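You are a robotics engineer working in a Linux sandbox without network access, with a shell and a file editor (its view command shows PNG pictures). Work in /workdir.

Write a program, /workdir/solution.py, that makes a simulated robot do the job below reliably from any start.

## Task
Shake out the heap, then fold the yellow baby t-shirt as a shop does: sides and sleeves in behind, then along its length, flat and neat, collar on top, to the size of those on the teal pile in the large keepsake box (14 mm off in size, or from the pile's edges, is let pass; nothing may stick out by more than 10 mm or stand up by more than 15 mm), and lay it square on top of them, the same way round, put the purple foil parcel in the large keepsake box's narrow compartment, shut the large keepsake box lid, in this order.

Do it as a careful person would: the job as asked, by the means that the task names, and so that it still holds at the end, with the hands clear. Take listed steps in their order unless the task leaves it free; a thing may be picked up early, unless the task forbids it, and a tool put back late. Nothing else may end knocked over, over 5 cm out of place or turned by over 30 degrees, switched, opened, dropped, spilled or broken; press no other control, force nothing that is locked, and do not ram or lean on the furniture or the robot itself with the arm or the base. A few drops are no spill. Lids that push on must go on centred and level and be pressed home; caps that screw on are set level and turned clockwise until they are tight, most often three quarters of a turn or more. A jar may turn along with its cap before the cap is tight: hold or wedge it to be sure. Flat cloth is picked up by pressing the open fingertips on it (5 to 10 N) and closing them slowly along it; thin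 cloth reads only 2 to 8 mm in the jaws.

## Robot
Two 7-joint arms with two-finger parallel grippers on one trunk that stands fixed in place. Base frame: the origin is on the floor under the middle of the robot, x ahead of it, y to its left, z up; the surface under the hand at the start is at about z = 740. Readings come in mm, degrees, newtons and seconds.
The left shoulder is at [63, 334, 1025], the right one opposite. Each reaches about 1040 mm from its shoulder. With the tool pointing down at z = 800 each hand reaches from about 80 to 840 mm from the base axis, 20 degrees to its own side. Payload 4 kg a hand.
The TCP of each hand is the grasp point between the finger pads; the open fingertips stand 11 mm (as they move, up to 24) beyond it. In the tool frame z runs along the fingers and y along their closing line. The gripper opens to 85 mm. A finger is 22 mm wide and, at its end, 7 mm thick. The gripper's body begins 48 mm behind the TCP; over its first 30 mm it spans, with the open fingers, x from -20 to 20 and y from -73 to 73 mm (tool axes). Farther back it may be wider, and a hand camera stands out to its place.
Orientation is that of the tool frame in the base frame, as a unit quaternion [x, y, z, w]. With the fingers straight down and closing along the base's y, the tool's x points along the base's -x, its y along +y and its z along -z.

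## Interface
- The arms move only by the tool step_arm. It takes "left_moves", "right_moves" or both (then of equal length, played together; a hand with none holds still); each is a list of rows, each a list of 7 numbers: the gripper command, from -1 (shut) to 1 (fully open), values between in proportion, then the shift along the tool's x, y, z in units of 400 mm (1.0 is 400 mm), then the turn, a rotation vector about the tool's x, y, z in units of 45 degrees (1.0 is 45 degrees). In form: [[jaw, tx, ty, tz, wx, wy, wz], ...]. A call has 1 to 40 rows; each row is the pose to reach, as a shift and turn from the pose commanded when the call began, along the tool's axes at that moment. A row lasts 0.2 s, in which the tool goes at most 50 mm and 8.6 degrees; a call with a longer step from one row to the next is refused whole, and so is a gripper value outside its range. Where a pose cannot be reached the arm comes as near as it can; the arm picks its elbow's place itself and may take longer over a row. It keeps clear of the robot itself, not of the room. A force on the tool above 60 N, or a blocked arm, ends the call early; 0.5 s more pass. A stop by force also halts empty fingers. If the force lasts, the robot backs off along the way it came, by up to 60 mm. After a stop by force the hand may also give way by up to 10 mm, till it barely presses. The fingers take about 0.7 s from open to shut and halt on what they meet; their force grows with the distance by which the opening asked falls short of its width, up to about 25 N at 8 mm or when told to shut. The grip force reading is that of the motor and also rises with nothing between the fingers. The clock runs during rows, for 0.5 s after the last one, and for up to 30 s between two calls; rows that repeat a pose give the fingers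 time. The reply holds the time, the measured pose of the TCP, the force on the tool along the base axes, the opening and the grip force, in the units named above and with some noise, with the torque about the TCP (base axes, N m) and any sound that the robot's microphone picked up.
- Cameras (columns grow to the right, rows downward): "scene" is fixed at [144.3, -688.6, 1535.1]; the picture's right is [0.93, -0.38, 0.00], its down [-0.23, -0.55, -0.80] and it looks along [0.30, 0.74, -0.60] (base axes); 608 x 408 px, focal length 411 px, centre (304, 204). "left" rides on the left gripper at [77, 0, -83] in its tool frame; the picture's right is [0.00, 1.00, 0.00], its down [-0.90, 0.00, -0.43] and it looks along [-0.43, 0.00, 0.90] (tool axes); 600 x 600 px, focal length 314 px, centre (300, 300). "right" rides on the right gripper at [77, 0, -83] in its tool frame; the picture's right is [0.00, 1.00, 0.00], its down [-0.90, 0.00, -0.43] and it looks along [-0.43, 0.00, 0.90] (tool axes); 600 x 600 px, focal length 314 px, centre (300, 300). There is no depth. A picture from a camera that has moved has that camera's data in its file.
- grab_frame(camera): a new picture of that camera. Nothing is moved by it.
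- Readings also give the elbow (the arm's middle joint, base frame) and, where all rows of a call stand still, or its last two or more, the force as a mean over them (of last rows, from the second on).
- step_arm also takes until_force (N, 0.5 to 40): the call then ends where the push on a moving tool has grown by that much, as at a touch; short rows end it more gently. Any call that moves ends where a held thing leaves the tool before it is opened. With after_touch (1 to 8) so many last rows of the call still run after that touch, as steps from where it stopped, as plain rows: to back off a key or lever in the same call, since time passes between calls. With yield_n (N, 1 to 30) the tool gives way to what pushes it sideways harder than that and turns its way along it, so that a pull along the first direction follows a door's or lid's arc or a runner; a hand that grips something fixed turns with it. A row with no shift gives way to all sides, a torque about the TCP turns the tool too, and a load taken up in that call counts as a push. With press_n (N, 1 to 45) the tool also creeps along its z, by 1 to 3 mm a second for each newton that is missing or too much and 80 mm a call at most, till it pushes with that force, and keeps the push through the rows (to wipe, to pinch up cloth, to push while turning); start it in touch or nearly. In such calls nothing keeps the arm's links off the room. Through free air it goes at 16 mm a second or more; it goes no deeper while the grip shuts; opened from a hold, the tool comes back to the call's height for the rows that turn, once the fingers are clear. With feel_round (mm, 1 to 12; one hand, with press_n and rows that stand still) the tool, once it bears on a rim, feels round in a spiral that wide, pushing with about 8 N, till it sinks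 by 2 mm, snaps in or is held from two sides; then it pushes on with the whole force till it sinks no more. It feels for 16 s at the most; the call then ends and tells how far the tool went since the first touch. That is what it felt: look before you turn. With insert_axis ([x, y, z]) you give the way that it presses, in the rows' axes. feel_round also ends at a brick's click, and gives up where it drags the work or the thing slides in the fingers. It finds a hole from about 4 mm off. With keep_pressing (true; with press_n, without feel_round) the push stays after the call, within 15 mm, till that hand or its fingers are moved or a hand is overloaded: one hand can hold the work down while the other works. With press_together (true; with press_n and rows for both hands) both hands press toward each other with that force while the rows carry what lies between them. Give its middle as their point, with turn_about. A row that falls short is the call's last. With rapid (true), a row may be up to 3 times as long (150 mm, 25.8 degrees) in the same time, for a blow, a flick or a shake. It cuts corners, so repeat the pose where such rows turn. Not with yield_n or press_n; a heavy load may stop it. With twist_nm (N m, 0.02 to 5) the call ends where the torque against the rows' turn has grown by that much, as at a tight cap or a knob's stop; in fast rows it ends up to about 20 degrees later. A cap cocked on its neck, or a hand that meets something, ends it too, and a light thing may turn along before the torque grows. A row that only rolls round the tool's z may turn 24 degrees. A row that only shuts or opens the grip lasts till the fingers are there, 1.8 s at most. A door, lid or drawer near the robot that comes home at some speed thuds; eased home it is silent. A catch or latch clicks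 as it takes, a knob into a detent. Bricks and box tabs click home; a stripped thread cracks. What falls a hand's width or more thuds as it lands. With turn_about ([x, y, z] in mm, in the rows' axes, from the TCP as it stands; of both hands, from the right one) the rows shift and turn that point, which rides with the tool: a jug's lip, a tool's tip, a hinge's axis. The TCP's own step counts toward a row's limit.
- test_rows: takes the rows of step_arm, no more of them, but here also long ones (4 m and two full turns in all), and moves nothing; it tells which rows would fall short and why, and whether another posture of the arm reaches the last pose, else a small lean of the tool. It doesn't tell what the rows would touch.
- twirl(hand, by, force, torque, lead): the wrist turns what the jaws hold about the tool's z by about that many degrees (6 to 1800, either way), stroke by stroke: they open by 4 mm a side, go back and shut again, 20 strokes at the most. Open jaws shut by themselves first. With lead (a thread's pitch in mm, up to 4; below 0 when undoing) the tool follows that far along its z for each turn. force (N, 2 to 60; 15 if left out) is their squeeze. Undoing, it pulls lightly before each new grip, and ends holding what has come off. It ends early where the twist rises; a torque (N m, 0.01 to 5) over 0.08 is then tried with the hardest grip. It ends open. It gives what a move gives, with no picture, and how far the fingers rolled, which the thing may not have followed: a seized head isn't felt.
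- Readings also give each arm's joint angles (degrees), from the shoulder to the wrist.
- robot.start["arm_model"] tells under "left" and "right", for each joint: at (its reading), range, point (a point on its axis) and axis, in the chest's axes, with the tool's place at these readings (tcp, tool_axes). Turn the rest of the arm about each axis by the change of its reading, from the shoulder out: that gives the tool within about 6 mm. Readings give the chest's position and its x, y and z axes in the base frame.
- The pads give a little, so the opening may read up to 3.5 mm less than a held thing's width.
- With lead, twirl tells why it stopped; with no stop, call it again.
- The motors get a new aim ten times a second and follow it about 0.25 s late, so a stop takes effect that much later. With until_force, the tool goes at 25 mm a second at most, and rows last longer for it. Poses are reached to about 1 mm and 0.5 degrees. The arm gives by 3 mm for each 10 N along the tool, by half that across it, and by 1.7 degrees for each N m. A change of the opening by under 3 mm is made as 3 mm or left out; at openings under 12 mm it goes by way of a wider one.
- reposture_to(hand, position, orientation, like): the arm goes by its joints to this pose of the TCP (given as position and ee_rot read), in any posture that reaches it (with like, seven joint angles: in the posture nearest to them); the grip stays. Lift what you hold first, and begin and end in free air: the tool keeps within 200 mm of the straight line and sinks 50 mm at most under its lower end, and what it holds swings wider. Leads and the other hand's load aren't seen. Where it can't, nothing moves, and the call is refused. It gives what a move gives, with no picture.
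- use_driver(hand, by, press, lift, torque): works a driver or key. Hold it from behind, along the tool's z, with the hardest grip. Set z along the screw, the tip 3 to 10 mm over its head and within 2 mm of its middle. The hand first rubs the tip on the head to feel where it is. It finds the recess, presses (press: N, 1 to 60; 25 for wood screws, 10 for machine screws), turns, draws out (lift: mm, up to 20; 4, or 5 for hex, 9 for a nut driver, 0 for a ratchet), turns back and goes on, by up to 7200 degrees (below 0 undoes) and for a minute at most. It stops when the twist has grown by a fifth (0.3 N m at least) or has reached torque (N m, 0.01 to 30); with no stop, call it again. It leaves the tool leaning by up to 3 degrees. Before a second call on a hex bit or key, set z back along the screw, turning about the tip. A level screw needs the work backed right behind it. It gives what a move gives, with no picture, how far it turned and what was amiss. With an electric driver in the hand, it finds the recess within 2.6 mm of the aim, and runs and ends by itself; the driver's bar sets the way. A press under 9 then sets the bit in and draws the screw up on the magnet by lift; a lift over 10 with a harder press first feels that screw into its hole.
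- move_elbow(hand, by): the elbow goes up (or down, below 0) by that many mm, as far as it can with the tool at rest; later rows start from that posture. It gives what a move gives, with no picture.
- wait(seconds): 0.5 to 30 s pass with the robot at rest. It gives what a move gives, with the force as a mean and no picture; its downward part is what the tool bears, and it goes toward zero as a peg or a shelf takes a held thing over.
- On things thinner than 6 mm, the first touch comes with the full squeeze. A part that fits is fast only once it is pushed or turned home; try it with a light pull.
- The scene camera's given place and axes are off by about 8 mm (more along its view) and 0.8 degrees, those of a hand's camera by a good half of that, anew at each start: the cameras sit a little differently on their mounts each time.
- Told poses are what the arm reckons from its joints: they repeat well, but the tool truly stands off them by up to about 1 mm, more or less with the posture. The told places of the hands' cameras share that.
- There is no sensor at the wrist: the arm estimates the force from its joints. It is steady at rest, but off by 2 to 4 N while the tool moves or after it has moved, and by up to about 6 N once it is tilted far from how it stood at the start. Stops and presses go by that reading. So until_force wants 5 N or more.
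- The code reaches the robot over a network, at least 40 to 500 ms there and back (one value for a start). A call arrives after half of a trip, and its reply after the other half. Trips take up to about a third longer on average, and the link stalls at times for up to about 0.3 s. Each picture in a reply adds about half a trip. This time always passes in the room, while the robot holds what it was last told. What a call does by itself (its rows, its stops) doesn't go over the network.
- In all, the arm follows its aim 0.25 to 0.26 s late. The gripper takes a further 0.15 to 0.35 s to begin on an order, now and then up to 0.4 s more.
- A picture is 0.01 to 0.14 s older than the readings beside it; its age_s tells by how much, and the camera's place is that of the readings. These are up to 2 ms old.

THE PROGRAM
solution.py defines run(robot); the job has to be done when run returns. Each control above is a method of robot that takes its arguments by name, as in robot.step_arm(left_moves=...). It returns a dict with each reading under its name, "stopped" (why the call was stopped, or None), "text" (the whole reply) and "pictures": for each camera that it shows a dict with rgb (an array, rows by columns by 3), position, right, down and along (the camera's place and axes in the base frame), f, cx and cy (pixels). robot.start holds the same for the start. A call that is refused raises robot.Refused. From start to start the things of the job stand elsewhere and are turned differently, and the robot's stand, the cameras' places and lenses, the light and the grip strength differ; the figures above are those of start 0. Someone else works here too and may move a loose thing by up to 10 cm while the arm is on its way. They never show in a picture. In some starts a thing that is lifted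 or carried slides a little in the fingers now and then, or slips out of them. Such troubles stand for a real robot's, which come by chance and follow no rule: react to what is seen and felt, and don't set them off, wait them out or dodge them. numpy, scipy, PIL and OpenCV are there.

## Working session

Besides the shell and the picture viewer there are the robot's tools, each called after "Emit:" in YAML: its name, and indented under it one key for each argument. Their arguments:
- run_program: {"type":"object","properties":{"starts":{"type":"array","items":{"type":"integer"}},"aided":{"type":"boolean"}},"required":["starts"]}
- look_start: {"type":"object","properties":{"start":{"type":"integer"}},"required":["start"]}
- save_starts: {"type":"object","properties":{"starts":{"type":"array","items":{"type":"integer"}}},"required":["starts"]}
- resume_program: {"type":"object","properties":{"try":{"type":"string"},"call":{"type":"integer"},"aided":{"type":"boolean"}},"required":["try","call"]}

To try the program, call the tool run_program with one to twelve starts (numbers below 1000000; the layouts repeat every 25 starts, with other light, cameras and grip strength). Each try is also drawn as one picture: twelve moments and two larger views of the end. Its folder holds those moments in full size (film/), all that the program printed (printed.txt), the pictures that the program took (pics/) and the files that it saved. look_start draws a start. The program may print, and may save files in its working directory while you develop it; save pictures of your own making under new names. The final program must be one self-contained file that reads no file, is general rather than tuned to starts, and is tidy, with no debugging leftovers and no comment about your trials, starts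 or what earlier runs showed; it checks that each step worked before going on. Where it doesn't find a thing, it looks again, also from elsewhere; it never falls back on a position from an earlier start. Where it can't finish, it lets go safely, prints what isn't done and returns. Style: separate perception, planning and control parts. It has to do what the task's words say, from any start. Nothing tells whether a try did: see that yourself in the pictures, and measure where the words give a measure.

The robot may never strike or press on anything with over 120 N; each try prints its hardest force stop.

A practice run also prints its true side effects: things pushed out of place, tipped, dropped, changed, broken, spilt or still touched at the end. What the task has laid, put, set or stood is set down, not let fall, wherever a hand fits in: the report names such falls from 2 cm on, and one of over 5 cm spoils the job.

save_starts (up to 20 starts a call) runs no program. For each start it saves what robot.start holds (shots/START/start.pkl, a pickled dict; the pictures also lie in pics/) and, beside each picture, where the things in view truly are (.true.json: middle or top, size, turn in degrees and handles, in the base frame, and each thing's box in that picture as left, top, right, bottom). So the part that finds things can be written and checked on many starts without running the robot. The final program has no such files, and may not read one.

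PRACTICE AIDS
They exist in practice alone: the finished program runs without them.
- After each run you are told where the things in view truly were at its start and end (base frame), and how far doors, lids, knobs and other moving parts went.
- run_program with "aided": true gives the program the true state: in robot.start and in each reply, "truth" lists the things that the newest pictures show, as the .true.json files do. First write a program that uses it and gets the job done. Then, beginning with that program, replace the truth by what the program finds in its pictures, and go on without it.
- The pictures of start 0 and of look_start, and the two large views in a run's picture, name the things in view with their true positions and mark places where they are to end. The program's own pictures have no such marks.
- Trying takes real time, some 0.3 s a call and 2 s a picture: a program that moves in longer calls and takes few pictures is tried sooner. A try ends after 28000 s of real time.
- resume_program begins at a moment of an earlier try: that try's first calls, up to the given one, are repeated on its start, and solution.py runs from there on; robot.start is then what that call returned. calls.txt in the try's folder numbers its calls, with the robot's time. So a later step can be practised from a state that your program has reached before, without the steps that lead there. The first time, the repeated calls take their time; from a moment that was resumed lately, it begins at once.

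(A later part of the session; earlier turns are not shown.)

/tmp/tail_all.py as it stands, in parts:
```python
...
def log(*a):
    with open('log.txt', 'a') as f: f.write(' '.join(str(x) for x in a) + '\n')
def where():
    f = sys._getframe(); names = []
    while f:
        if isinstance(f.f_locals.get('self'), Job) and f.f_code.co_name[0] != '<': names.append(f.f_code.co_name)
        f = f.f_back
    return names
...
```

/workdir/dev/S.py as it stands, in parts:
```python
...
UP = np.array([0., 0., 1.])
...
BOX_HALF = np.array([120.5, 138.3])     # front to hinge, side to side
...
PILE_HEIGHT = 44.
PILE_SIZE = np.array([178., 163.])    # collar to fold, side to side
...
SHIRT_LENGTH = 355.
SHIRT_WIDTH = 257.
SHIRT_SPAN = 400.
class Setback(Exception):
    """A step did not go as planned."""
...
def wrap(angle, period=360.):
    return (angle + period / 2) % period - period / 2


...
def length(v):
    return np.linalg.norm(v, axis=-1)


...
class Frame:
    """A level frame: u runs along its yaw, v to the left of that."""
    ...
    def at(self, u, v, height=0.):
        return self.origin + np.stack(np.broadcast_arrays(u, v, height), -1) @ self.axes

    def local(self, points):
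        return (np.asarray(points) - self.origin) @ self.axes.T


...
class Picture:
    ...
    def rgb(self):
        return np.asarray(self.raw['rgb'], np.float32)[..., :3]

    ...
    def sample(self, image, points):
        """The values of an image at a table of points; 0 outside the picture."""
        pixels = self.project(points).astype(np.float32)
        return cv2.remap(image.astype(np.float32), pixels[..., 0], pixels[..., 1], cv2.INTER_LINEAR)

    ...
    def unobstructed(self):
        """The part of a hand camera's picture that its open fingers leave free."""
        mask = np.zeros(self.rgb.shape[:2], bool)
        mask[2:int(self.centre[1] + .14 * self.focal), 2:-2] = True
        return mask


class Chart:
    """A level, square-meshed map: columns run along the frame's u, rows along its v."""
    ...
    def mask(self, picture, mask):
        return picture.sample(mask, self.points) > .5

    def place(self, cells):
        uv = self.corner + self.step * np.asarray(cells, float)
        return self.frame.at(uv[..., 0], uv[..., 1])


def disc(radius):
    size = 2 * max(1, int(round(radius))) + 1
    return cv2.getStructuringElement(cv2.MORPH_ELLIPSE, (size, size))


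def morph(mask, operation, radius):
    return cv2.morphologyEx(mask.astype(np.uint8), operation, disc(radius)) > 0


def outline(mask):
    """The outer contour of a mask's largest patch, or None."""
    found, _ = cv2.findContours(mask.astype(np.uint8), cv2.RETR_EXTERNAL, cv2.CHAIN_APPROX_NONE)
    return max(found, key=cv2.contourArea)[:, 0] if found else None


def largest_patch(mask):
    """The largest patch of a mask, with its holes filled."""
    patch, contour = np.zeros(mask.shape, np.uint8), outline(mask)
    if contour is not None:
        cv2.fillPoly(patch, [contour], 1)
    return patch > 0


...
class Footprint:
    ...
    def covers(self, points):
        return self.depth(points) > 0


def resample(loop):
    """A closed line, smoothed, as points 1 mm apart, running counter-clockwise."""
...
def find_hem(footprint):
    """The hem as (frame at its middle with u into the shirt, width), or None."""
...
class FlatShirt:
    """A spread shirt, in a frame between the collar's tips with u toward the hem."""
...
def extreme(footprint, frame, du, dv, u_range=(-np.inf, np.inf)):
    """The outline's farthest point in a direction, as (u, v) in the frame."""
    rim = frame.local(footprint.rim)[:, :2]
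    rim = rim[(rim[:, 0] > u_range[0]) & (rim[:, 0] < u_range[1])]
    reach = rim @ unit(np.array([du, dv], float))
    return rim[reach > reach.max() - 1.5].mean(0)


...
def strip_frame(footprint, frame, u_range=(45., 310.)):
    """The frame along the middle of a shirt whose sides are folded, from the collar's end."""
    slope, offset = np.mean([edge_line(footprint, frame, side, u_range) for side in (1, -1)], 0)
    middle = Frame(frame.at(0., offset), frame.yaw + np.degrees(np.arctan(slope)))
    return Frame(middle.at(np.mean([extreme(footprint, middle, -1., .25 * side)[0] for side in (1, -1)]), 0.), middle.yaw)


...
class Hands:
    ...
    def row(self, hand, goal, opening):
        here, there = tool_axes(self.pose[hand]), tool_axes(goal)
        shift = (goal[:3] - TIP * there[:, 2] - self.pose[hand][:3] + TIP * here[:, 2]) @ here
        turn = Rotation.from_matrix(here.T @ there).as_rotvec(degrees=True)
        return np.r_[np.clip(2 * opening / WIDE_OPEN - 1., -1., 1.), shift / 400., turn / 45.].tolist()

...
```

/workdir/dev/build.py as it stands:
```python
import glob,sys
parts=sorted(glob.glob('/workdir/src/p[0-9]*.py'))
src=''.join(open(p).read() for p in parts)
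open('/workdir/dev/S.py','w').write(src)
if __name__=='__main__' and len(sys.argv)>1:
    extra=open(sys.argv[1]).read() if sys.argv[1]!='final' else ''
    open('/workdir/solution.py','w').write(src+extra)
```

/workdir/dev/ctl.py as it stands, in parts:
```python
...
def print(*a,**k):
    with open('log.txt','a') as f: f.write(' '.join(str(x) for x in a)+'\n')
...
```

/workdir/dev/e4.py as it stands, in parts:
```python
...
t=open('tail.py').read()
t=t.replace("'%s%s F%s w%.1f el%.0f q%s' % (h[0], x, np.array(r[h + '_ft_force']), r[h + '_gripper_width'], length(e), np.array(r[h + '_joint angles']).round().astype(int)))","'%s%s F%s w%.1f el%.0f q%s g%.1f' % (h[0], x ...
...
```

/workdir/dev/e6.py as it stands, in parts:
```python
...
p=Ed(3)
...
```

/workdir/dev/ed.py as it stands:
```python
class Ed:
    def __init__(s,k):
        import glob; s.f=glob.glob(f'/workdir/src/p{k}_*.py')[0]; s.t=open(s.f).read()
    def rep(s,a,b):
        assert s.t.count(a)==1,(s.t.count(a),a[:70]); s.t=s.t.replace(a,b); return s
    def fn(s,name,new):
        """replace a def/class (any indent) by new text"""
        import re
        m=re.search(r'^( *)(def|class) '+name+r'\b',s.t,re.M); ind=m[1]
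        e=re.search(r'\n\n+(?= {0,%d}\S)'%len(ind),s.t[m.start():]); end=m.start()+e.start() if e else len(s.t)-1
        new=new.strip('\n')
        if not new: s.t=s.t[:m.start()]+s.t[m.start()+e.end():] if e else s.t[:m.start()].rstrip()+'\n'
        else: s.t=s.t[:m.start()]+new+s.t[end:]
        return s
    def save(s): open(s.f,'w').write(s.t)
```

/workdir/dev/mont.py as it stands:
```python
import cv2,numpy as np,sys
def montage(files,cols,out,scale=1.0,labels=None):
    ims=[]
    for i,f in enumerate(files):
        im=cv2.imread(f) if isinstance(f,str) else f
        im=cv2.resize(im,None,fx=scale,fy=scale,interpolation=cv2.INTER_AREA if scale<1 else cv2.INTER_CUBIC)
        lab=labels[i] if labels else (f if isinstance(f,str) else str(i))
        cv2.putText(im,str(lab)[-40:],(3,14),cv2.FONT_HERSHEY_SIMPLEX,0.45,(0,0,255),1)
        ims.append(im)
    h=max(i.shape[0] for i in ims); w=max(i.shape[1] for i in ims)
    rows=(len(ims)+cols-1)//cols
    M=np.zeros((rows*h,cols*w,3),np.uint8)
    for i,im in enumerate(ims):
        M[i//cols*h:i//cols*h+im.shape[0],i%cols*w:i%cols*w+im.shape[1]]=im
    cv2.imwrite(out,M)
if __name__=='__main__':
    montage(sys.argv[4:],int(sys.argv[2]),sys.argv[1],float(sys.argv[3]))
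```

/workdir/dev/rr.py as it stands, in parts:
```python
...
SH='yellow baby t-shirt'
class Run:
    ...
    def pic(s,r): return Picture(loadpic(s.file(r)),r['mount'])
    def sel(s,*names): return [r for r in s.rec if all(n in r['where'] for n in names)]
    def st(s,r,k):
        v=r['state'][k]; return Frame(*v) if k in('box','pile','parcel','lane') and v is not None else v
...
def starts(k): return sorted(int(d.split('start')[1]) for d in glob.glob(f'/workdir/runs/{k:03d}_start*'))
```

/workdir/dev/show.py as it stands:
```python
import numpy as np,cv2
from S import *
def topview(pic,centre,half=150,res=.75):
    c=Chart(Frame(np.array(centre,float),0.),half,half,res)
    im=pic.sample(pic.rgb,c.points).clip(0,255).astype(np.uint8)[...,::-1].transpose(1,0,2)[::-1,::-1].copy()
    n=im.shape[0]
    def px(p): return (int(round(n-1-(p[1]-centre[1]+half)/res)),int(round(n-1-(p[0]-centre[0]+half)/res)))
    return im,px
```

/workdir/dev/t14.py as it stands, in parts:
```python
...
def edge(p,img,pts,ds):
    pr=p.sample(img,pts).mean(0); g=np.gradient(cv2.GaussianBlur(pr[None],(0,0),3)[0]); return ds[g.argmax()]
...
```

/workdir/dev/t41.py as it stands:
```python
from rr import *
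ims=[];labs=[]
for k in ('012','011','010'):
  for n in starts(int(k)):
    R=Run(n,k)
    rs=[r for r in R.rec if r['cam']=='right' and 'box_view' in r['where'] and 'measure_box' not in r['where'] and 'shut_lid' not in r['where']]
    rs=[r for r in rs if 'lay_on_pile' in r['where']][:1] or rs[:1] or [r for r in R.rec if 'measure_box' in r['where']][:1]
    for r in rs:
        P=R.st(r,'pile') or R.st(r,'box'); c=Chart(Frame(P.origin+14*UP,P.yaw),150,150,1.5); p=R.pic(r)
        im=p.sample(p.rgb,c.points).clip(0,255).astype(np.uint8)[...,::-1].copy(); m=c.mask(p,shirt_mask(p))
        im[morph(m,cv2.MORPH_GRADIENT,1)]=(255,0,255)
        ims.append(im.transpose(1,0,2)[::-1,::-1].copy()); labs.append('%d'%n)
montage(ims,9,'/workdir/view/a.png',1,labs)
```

View /workdir/view/a.png

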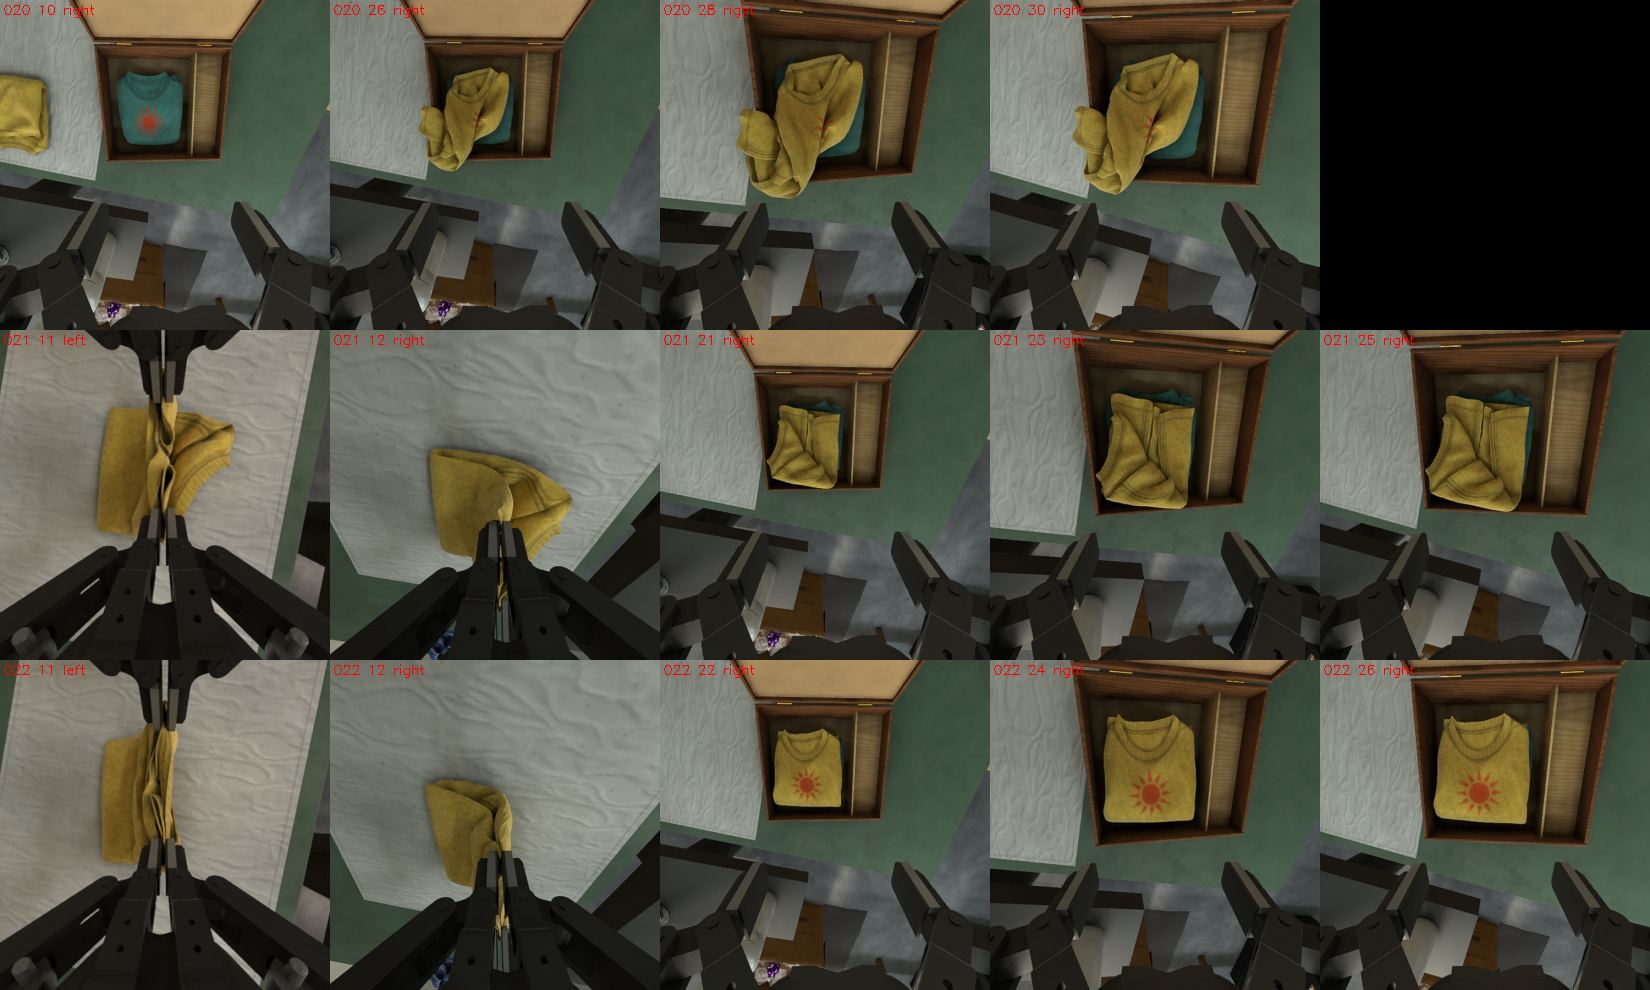

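```bash
cd /workdir/dev; sed -i "s/('012','011','010')/('012','011')/; s/montage(ims,9/montage(ims,8/" t41.py; python3 t41.py 2>&1 | tail -3 && echo ok
```

```text
ok
```

View /workdir/view/a.png

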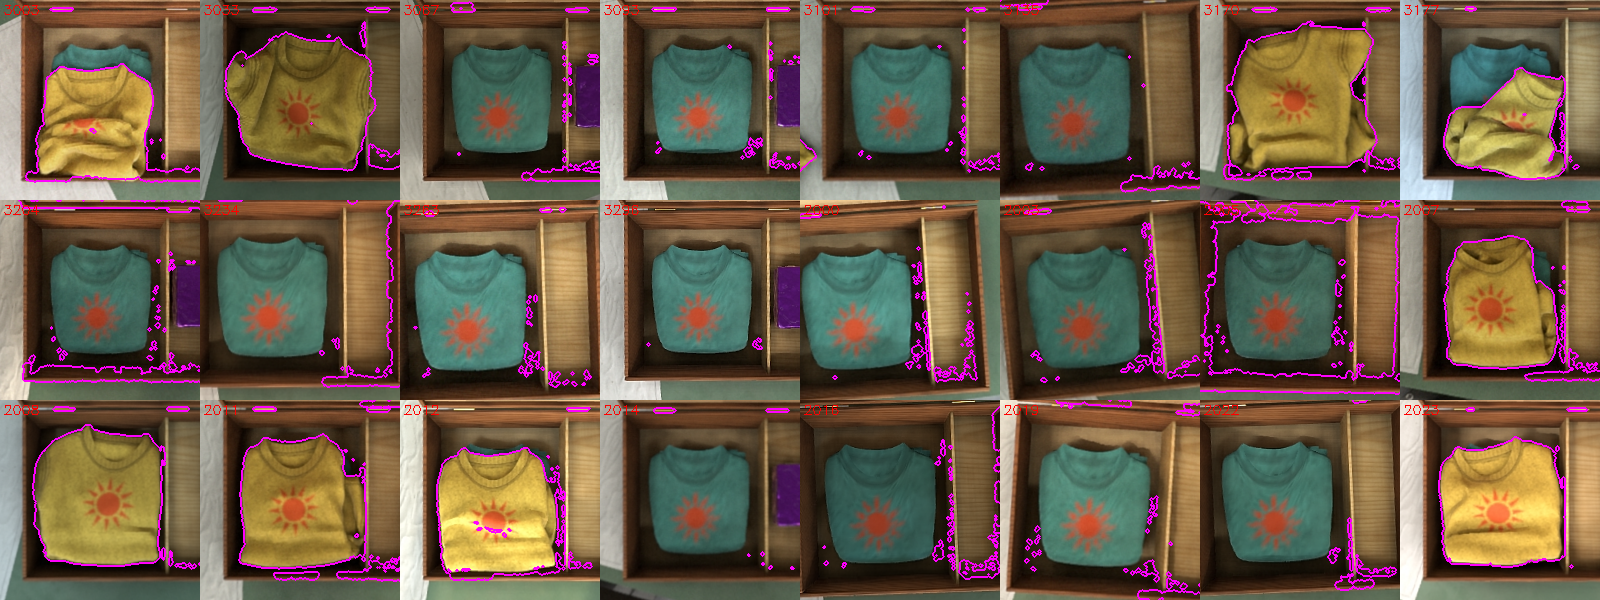

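```bash
cd /workdir/dev; cat > e10.py <<'E'
from ed import Ed
e=Ed(1)
e.rep('''    def colour(self, name):
        """Mask of one of the scene's colours, from ratios that hold in light and shade."""
        r, g, b = np.log(cv2.GaussianBlur(self.rgb, (0, 0), .8) + 4.).transpose(2, 0, 1)
''','''    def log_channels(self):
        return np.log(cv2.GaussianBlur(self.rgb, (0, 0), .8) + 4.).transpose(2, 0, 1)

    def colour(self, name):
        """Mask of one of the scene's colours, from ratios that hold in light and shade."""
        r, g, b = self.log_channels()
''')
e.rep('''def table_matches(pictures, table):''','''def grain(grey, fine, coarse):
    """A texture with its shading taken out and its contrast evened."""
    band = cv2.GaussianBlur(grey, (0, 0), fine) - cv2.GaussianBlur(grey, (0, 0), coarse)
    return band / np.sqrt(cv2.GaussianBlur(band ** 2, (0, 0), 1.2 * coarse) + 5e-5)


def table_matches(pictures, table):''')
e.rep('''        grain = cv2.GaussianBlur(grey, (0, 0), 1.3) - cv2.GaussianBlur(grey, (0, 0), 5.)
        grain /= np.sqrt(cv2.GaussianBlur(grain ** 2, (0, 0), 6.) + 1e-4)
        grains.append(np.pad(grain, half + search))
''','''        grains.append(np.pad(grain(grey, 1.3, 5.), half + search))
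''')
e.rep('''def inside_box(box''','''def shirt_against_wood(picture):
    """The shirt in or on the box, whose wood is of a weaker or darker yellow."""
    r, g, b = picture.log_channels()
    strength = 2 * g - r - b
    core = largest_patch(morph(picture.colour('yellow') & (strength > .38) & picture.unobstructed(), cv2.MORPH_OPEN, 5))
    if not core.any():
        return core
    cloth = (strength > .62 * np.median(strength[core])) & (g > np.median(g[core]) - 1.) & picture.colour('yellow')
    cloth = morph(cloth | picture.colour('glare'), cv2.MORPH_OPEN, 2)
    return largest_patch(cloth | picture.colour('print') & morph(cloth, cv2.MORPH_CLOSE, 18))


def inside_box(box''')
e.t+='''

def cloth_surface(pictures, masks, frame, half, heights, step=1.5):
    """Points (u, v, height) of the cloth's top, found where its grain agrees in all the pictures."""
    chart = Chart(frame, *half, step)
    layers = [np.dstack([grain(np.log(p.rgb[..., :2].mean(2) + 8.), .7, 3.), mask]) for p, mask in zip(pictures, masks)]
    scores = []
    for height in heights:
        seen = [p.sample(layer, chart.points + height * UP) for p, layer in zip(pictures, layers)]
        match = np.mean([a[..., 0] * b[..., 0] for a, b in combinations(seen, 2)], 0)
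        scores.append(np.where(np.min(seen, 0)[..., 1] > .5, cv2.GaussianBlur(match, (0, 0), 5. / step), -1.))
    best = cv2.medianBlur(np.argmax(scores, 0).astype(np.uint8), 5)
    rough = cv2.morphologyEx(heights[best].astype(np.float32), cv2.MORPH_GRADIENT, disc(2)) > 14.
    sure = morph((np.max(scores, 0) > .25) & ~rough, cv2.MORPH_OPEN, 3)
    return np.c_[chart.u[sure], chart.v[sure], heights[best[sure]]]
'''
e.save()
E
python3 e10.py; sed -i "s/shirt_mask(p)/shirt_against_wood(p)/" t41.py; python3 t41.py 2>&1 | tail -3 && echo ok
```

```text
ok
```

View /workdir/view/a.png

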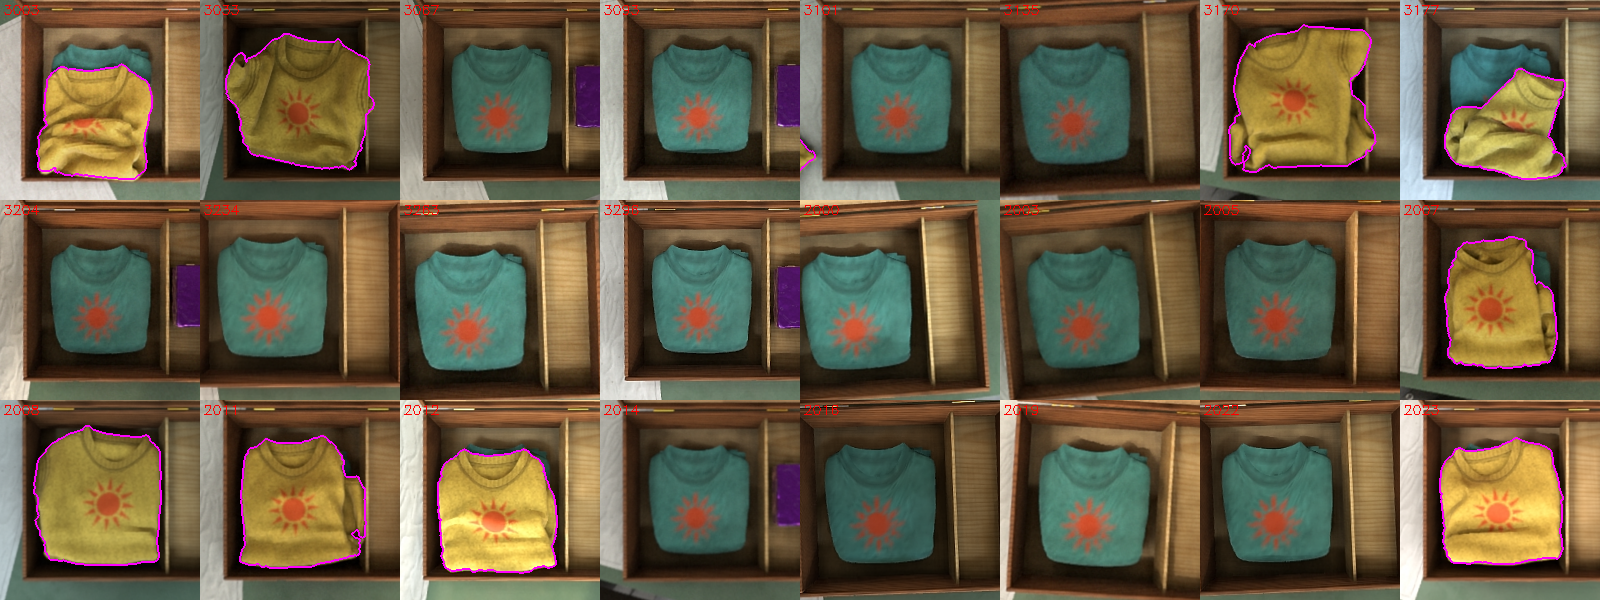

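```bash
cd /workdir/dev; cat > t42.py <<'E'
from rr import *
for n in starts(12):
    R=Run(n,'012'); out=[]
    for r in [r for r in R.sel('shirt_outline','spread_shirt') if r['cam']=='left'][:7]:
        fp=R.fp(r); h=find_hem(fp); L=R.st(r,'lane')
        if not h or fp.print_area>60 or abs(wrap(h[0].yaw-L.yaw))<90: continue
        F=FlatShirt(fp,h[0]); out.append('%d: L%.0f w%.0f m%.0f s%.0f/%.0f A%.0f'%(r['n'],F.length,h[1],F.misfit,*[abs(extreme(fp,F.frame,0,s,(30,200))[1]) for s in(1,-1)],fp.area/1000))
    print(n,' | '.join(out[:4]))
E
python3 t42.py
```

```text
3003 55: L343 w246 m3 s166/200 A92 | 57: L344 w244 m3 s165/200 A92
3033 55: L350 w250 m4 s160/197 A92
3067 72: L346 w258 m4 s210/204 A97
3093 55: L334 w245 m7 s168/171 A85
3101 
3135 54: L348 w249 m12 s182/205 A90
3170 54: L348 w227 m6 s204/205 A95
3177 54: L345 w240 m4 s207/161 A92
3204 54: L308 w217 m16 s175/162 A76 | 62: L321 w207 m17 s143/166 A78
3234 54: L285 w246 m7 s174/161 A74 | 62: L291 w234 m13 s172/170 A74 | 70: L294 w224 m19 s125/176 A71 | 78: L295 w225 m19 s139/179 A74
3263 93: L292 w231 m14 s202/203 A80 | 101: L327 w234 m29 s192/150 A78 | 109: L300 w238 m7 s210/147 A80 | 118: L306 w229 m8 s172/150 A80
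3296 54: L307 w255 m6 s205/143 A80 | 62: L310 w248 m3 s208/155 A83 | 70: L312 w243 m5 s188/154 A81 | 78: L319 w239 m5 s198/152 A84
```

```bash
cd /workdir/dev; cat > e11.py <<'E'
from ed import Ed
e=Ed(1)
e.rep('''def locate_box(pictures, table):
    """The open box, roughly: around the teal pile, turned so that rim and lid fall on wood."""
    chart = Chart(Frame(np.array([600., 0., table + PILE_HEIGHT]), 0.), 400, 900, 3.)
    patches = [largest_patch(morph(chart.mask(p, p.colour('teal') & p.unobstructed()), cv2.MORPH_OPEN, 2))
               for p in pictures]
''','''def pile_mask(picture, covered):
    """The pile's top: teal, or yellow once it is covered."""
    teal = picture.colour('teal') & picture.unobstructed()
    return teal | shirt_against_wood(picture) if covered else teal


def locate_box(pictures, table, covered=False):
    """The open box, roughly: around the pile, turned so that rim and lid fall on wood."""
    chart = Chart(Frame(np.array([600., 0., table + PILE_HEIGHT]), 0.), 400, 900, 3.)
    patches = [largest_patch(morph(chart.mask(p, pile_mask(p, covered)), cv2.MORPH_OPEN, 2)) for p in pictures]
''')
e.rep('''def find_parcel(picture''','''def pile_moved(picture, pile, covered=False):
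    """Whether the pile shows well outside the place that it is thought to have."""
    chart = Chart(Frame(pile.at(0., 0., 20. * covered), pile.yaw), 220, 220, 2.)
    patch = largest_patch(morph(chart.mask(picture, pile_mask(picture, covered)), cv2.MORPH_OPEN, 3))
    beyond = (abs(chart.u) > PILE_SIZE[0] / 2 + 18.) | (abs(chart.v) > PILE_SIZE[1] / 2 + 18.)
    return (patch & beyond).sum() * chart.step ** 2 > 1200.


def find_parcel(picture''')
e.rep('''        self.chart = chart = Chart(Frame(middle, 0.), 360, 360, 1.)
''','''        self.pictures = pictures
        self.chart = chart = Chart(Frame(middle + 4. * UP, 0.), 360, 360, 1.)
''')
e.rep('''        self.middle = chart.points[self.mask].mean(0)
        self.rim = resample(chart.place(outline(self.mask)))
''','''        self.middle = chart.points[self.mask].mean(0) - 4. * UP
        self.rim = resample(chart.place(outline(self.mask))) - 4. * UP
''')
e.rep('''    def __init__(self, footprint, hem):
        self.footprint = footprint
''','''    def __init__(self, footprint, hem, width):
        self.footprint = footprint
''')
e.rep('''        self.misfit = np.sort(abs(fit.fun))[-3]
        self.length = depth
''','''        sleeve = min(abs(extreme(footprint, self.frame, 0., side, (30., 200.))[1]) for side in (1, -1))
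        self.flaw = max(np.sort(abs(fit.fun))[-3] / 11., (SHIRT_LENGTH - depth) / 18., (SHIRT_WIDTH - width) / 24.,
                        (SHIRT_SPAN / 2 - sleeve) / 48.)
''')
e.rep('''    """A spread shirt, in a frame between the collar's tips with u toward the hem."""''','''    """A spread shirt, in a frame between the collar's tips with u toward the hem.

    Its flaw is above 1 where a part of it is turned over or rucked up too much for a neat fold.
    """''')
e.rep('''def edge_line(footprint''','''def reach_across(footprint, frame, side, u):
    """How far the outline reaches to one side of the frame's u axis, at each u."""
    v = np.arange(0., 220.)
    return np.where(footprint.covers(frame.at(np.asarray(u)[..., None], side * v)), v, 0.).max(-1)


def reach_along(footprint, frame, v):
    """How far the outline reaches along the frame's u axis, in a finger's width about v."""
    u = np.arange(0., 420.)
    return np.where(footprint.covers(frame.at(u, v + np.array([[-8.], [0.], [8.]]))), u, 0.).max(1).mean()


def edge_line(footprint''')
e.t+='''

def shoulder_left_behind(pictures, strip, v):
    """Whether the shoulder at that v still lies on the table after the hands have lifted."""
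    points = strip.at(np.linspace(14., 30., 5), v + np.linspace(-12., 8., 5)[:, None] * np.sign(v), 5.)
    return max(p.sample(p.colour('yellow'), points).mean() for p in pictures) > .4


class Stack:
    """The shirt as it lies in the box, measured in the pile's frame."""
    LIMITS = {'size': 14., 'overhang': 10., 'shortfall': 14., 'sticking out': 10., 'standing up': 15., 'shape': 1.}

    def __init__(self, pictures, pile):
        masks = [shirt_against_wood(p) for p in pictures]
        chart = Chart(Frame(pile.at(0., 0., 15.), pile.yaw), 170, 170, 1.)
        patch = largest_patch(np.all([chart.mask(p, mask) for p, mask in zip(pictures, masks)], 0))
        self.surface = cloth_surface(pictures, masks, pile, (120., 120.), np.arange(-9., 80., 1.5))
        if patch.sum() < 3000 or len(self.surface) < 300:
            raise Setback('the shirt is not on the pile')
        cells = np.c_[chart.u[patch], chart.v[patch]]
        self.bounds = np.array([cells.min(0), cells.max(0)])
        size = self.bounds[1] - self.bounds[0]
        beyond = self.bounds * [[-1.], [1.]] - PILE_SIZE / 2
        edges = [np.where(patch, -chart.u, -np.inf).max(1), *(np.where(patch, s * chart.v, -np.inf).max(0) for s in (1, -1))]
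        printed = chart.mask(pictures[1], pictures[1].colour('print')) & patch
        front_up = printed.sum() > 600 and length(np.array([chart.u[printed].mean() + 32., chart.v[printed].mean()])) < 30.
        self.top, self.level = np.percentile(self.surface[:, 2], [99.5, 50.])
        self.errors = {'size': abs(size - PILE_SIZE).max(), 'overhang': beyond.max(), 'shortfall': -beyond.min(),
                       'sticking out': max(edge.max() - np.percentile(edge[np.isfinite(edge)], 65.) for edge in edges),
                       'standing up': self.top - min(self.level, SHIRT_THICKNESS),
                       'shape': (1. - patch.sum() / size.prod()) / .2 if front_up else 9.}

    def flaws(self):
        """Each error as a share of what is let pass."""
        return {name: error / self.LIMITS[name] for name, error in self.errors.items()}

    def bumps(self, above, reach):
        """The places, well apart and within reach of the middle, where the cloth is higher than that."""
        spots, rest = [], self.surface[self.surface[:, 2] > above]
        while len(rest) > 25 and len(spots) < 6:
            peak = rest[rest[:, 2] > rest[:, 2].max() - 2.]
            spot = peak[length(peak - np.median(peak, 0)).argmin(), :2]
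            spots.append(np.clip(spot, *reach))
            rest = rest[length(rest[:, :2] - spot) > 32.]
        return spots
'''
e.save()
e=Ed(0)
e.rep('''SHIRT_SPAN = 400.
''','''SHIRT_SPAN = 400.
SHIRT_THICKNESS = 20.                 # when folded
''').save()
E
python3 e11.py; cat > t43.py <<'E'
from rr import *
R=Run(3033,'022'); rs=[r for r in R.rec if r['cam']=='right'][-3:]; P=R.st(rs[0],'pile'); ps=[R.pic(r) for r in rs]
import time; t=time.time()
K=Stack([ps[1],ps[0],ps[2]],P); print(time.time()-t,K.bounds,K.top,K.level,{k:round(float(v),1) for k,v in K.errors.items()},K.bumps(30.,([-58,-50],[70,50])))
T=rs[-1]['truth']; print({k:v for k,v in T[SH].items() if k not in('box','own_corners')}); print(P.local(np.array(T[SH]['corners'])) if np.shape(T[SH]['corners'])[-1]==3 else '')
for k,v in T.items():
    if 'teal' in k: print(k,v)
print(P)
for k in('021','022'):
    R=Run(3033,k); fp=R.fp(R.sel('shirt_outline')[-1]); L=R.st(R.rec[0],'lane'); fr=strip_frame(fp,Frame(L.at(55,0),L.yaw))
    ps=[R.pic(r) for r in R.rec if r['n'] in(11,12)]; print(k,[shoulder_left_behind(ps,fr,v) for v in(50,-50)], [reach_across(fp,fr,s,np.arange(20,360,40)) for s in (1,-1)],[reach_along(fp,fr,v) for v in (50,-50)])
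for n in starts(12):
    R=Run(n,'012'); print(n,''.join('X' if pile_moved(R.pic(r),R.st(r,'pile')) else '.' for r in R.sel('shirt_outline')),end=' ')
E
python3 t43.py
```

```text
0.8661153316497803 [[-84. -75.]
 [ 88.  90.]] 39.0 24.0 {'size': 6.0, 'overhang': 8.5, 'shortfall': 6.5, 'sticking out': 9.0, 'standing up': 19.0, 'shape': 0.7} [array([-34.5,  49.5]), array([-33.,  12.]), array([57. , 16.5]), array([-3., 50.]), array([-58. ,  31.5]), array([-58. ,  -1.5])]
{'name': 'yellow baby t-shirt', 'centre': [492.0, -392.0, 797.0], 'corners': [[414.0, -329.0, 805.0], [442.0, -486.0, 801.0], [594.0, -440.0, 792.0], [569.0, -310.0, 793.0]], 'top_z': 822.0, 'lies_open': 0.27, 'neck': [577.0, -367.0, 800.0]}
[[-72.5  86.8  20.4]
 [-84.3 -72.2  16.4]
 [ 74.4 -65.3   7.4]
 [ 82.4  66.9   8.4]]
folded teal t-shirt {'name': 'folded teal t-shirt', 'centre': [507.0, -397.0, 774.0], 'size': [163.0, 178.0, 20.0], 'yaw': -75.0, 'tilt': 0, 'foot_top_z': [764.0, 784.0]}
Frame(origin=array([ 505.7, -395.2,  784.6]), yaw=np.float64(14.339807466351946))
021 [np.False_, np.False_] [array([65., 75., 74., 77., 78., 79., 75., 71., 68.]), array([70., 76., 76., 75., 76., 78., 77., 71., 66.])] [np.float64(348.0), np.float64(344.3333333333333)]
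022 [np.False_, np.False_] [array([65., 75., 74., 77., 78., 79., 75., 71., 68.]), array([70., 76., 76., 75., 76., 78., 77., 71., 66.])] [np.float64(348.0), np.float64(344.3333333333333)]
3003 .......... 3033 ......... 3067 ......... 3093 ........ 3101 ........... 3135 ........ 3170 ......... 3177 ......... 3204 ........... 3234 ........... 3263 ........... 3296 .............. 
```

```bash
cd /workdir/dev; cat > t44.py <<'E'
from rr import *
for k in('021','022'):
    R=Run(3033,k); fp=R.fp(R.sel('shirt_outline')[-1]); L=R.st(R.rec[0],'lane'); fr=strip_frame(fp,Frame(L.at(55,0),L.yaw))
    for r in R.rec:
        if r['n'] in(11,12):
            p=R.pic(r); u,v=np.meshgrid(np.arange(-20,140,2.),np.arange(-90,91,15.)); m=p.sample(p.colour('yellow'),fr.at(u,v,5.))>.5
            print(k,r['cam'],fr.local(p.place),[int(u[0][row].min()) if row.any() else None for row in m])
E
python3 t44.py
```

```text
021 left [ 95.   31.3 232.5] [102, 82, 36, 28, 32, 36, 50, 66, 78, 86, 94, None, 114]
021 right [ 106.8 -150.9  184.1] [None, 116, 74, 52, 32, 24, 26, 30, 30, 34, 42, 48, 54]
022 left [ 90.5  31.3 231.8] [108, 106, 112, 112, 112, 112, 112, 108, 106, 102, None, None, 118]
022 right [ 103.1 -151.4  184.3] [None, 138, 112, 106, 104, 104, 104, 104, 116, None, None, None, 112]
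```

```bash
cd /workdir/dev; cat > t45.py <<'E'
from rr import *
PC='purple foil parcel'; ims=[];labs=[]
for n in starts(12):
    R=Run(n,'012'); rs=R.sel('move_parcel'); r=rs[0]; p=R.pic(r); tb=R.st(r,'table'); old=R.st(r,'parcel')
    f=find_parcel(p,tb,lambda a:True); t=r['truth'].get(PC)
    o='%d hover %s told %s'%(n,None if f is None or not t else ((f.origin-t['centre'])[:2],round(wrap(f.yaw-t['yaw'],180))),None if not t else (old.origin-t['centre'])[:2])
    ims.append(cv2.resize(cv2.imread(r['file']),(200,200),interpolation=cv2.INTER_AREA)); labs.append(str(n))
    for r in rs[1:2]: o+=' slot moved %s'%pile_moved(R.pic(r),R.st(r,'pile'),True)
    r2=rs[-1]; ims.append(cv2.resize(cv2.imread(r2['file']),(200,200),interpolation=cv2.INTER_AREA)); labs.append('')
    r=R.sel('shut_lid')[-1]; p=R.pic(r); B=R.st(r,'box'); c=Chart(Frame(B.at(0,0,70),B.yaw),*BOX_HALF,2.)
    o+=' lid %d %d %d'%(c.mask(p,pile_mask(p,True)).sum()*4,c.mask(p,p.colour('purple')).sum()*4,c.mask(p,p.colour('wood')).mean()*100)
    ims.append(cv2.resize(cv2.imread(r['file']),(200,200),interpolation=cv2.INTER_AREA)); labs.append('')
    print(o)
montage(ims[:18],9,'/workdir/view/a.png',1,labs[:18])
E
python3 t45.py
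```

```text
3003 hover (array([0.5, 0.6]), 1) told [0.7 0.5] slot moved False lid 0 0 100
3033 hover (array([0.7, 0.4]), 0) told [0.5 1.6] lid 0 0 100
3067 hover (array([ 1.2, -2.6]), 1) told [ 1.5 -1.5] slot moved False lid 0 0 100
3093 hover (array([0.2, 0.5]), 0) told [-1.   0.4] slot moved False lid 0 0 100
3101 hover (array([ 1. , -0.6]), 0) told [0.7 0.2] slot moved False lid 0 0 100
3135 hover (array([-0.8,  0.6]), 0) told [-0.6  0.6] lid 0 0 100
3170 hover (array([0.9, 2. ]), 0) told [1.6 1.7] slot moved False lid 0 0 100
3177 hover (array([-1.6, -1.3]), 0) told [-0.2 -1.2] slot moved False lid 0 0 100
3204 hover (array([0.5, 2.5]), -1) told [0.9 2.1] slot moved False lid 0 0 100
3234 hover (array([ 0.3, -1.7]), 0) told [ 0.5 -0.9] lid 0 0 100
3263 hover (array([-1.4,  0.1]), 2) told [  9.4 -59. ] slot moved False lid 0 0 100
3296 hover (array([-0.9, -1.4]), 0) told [-0.8 -0.8] slot moved False lid 0 0 100
```

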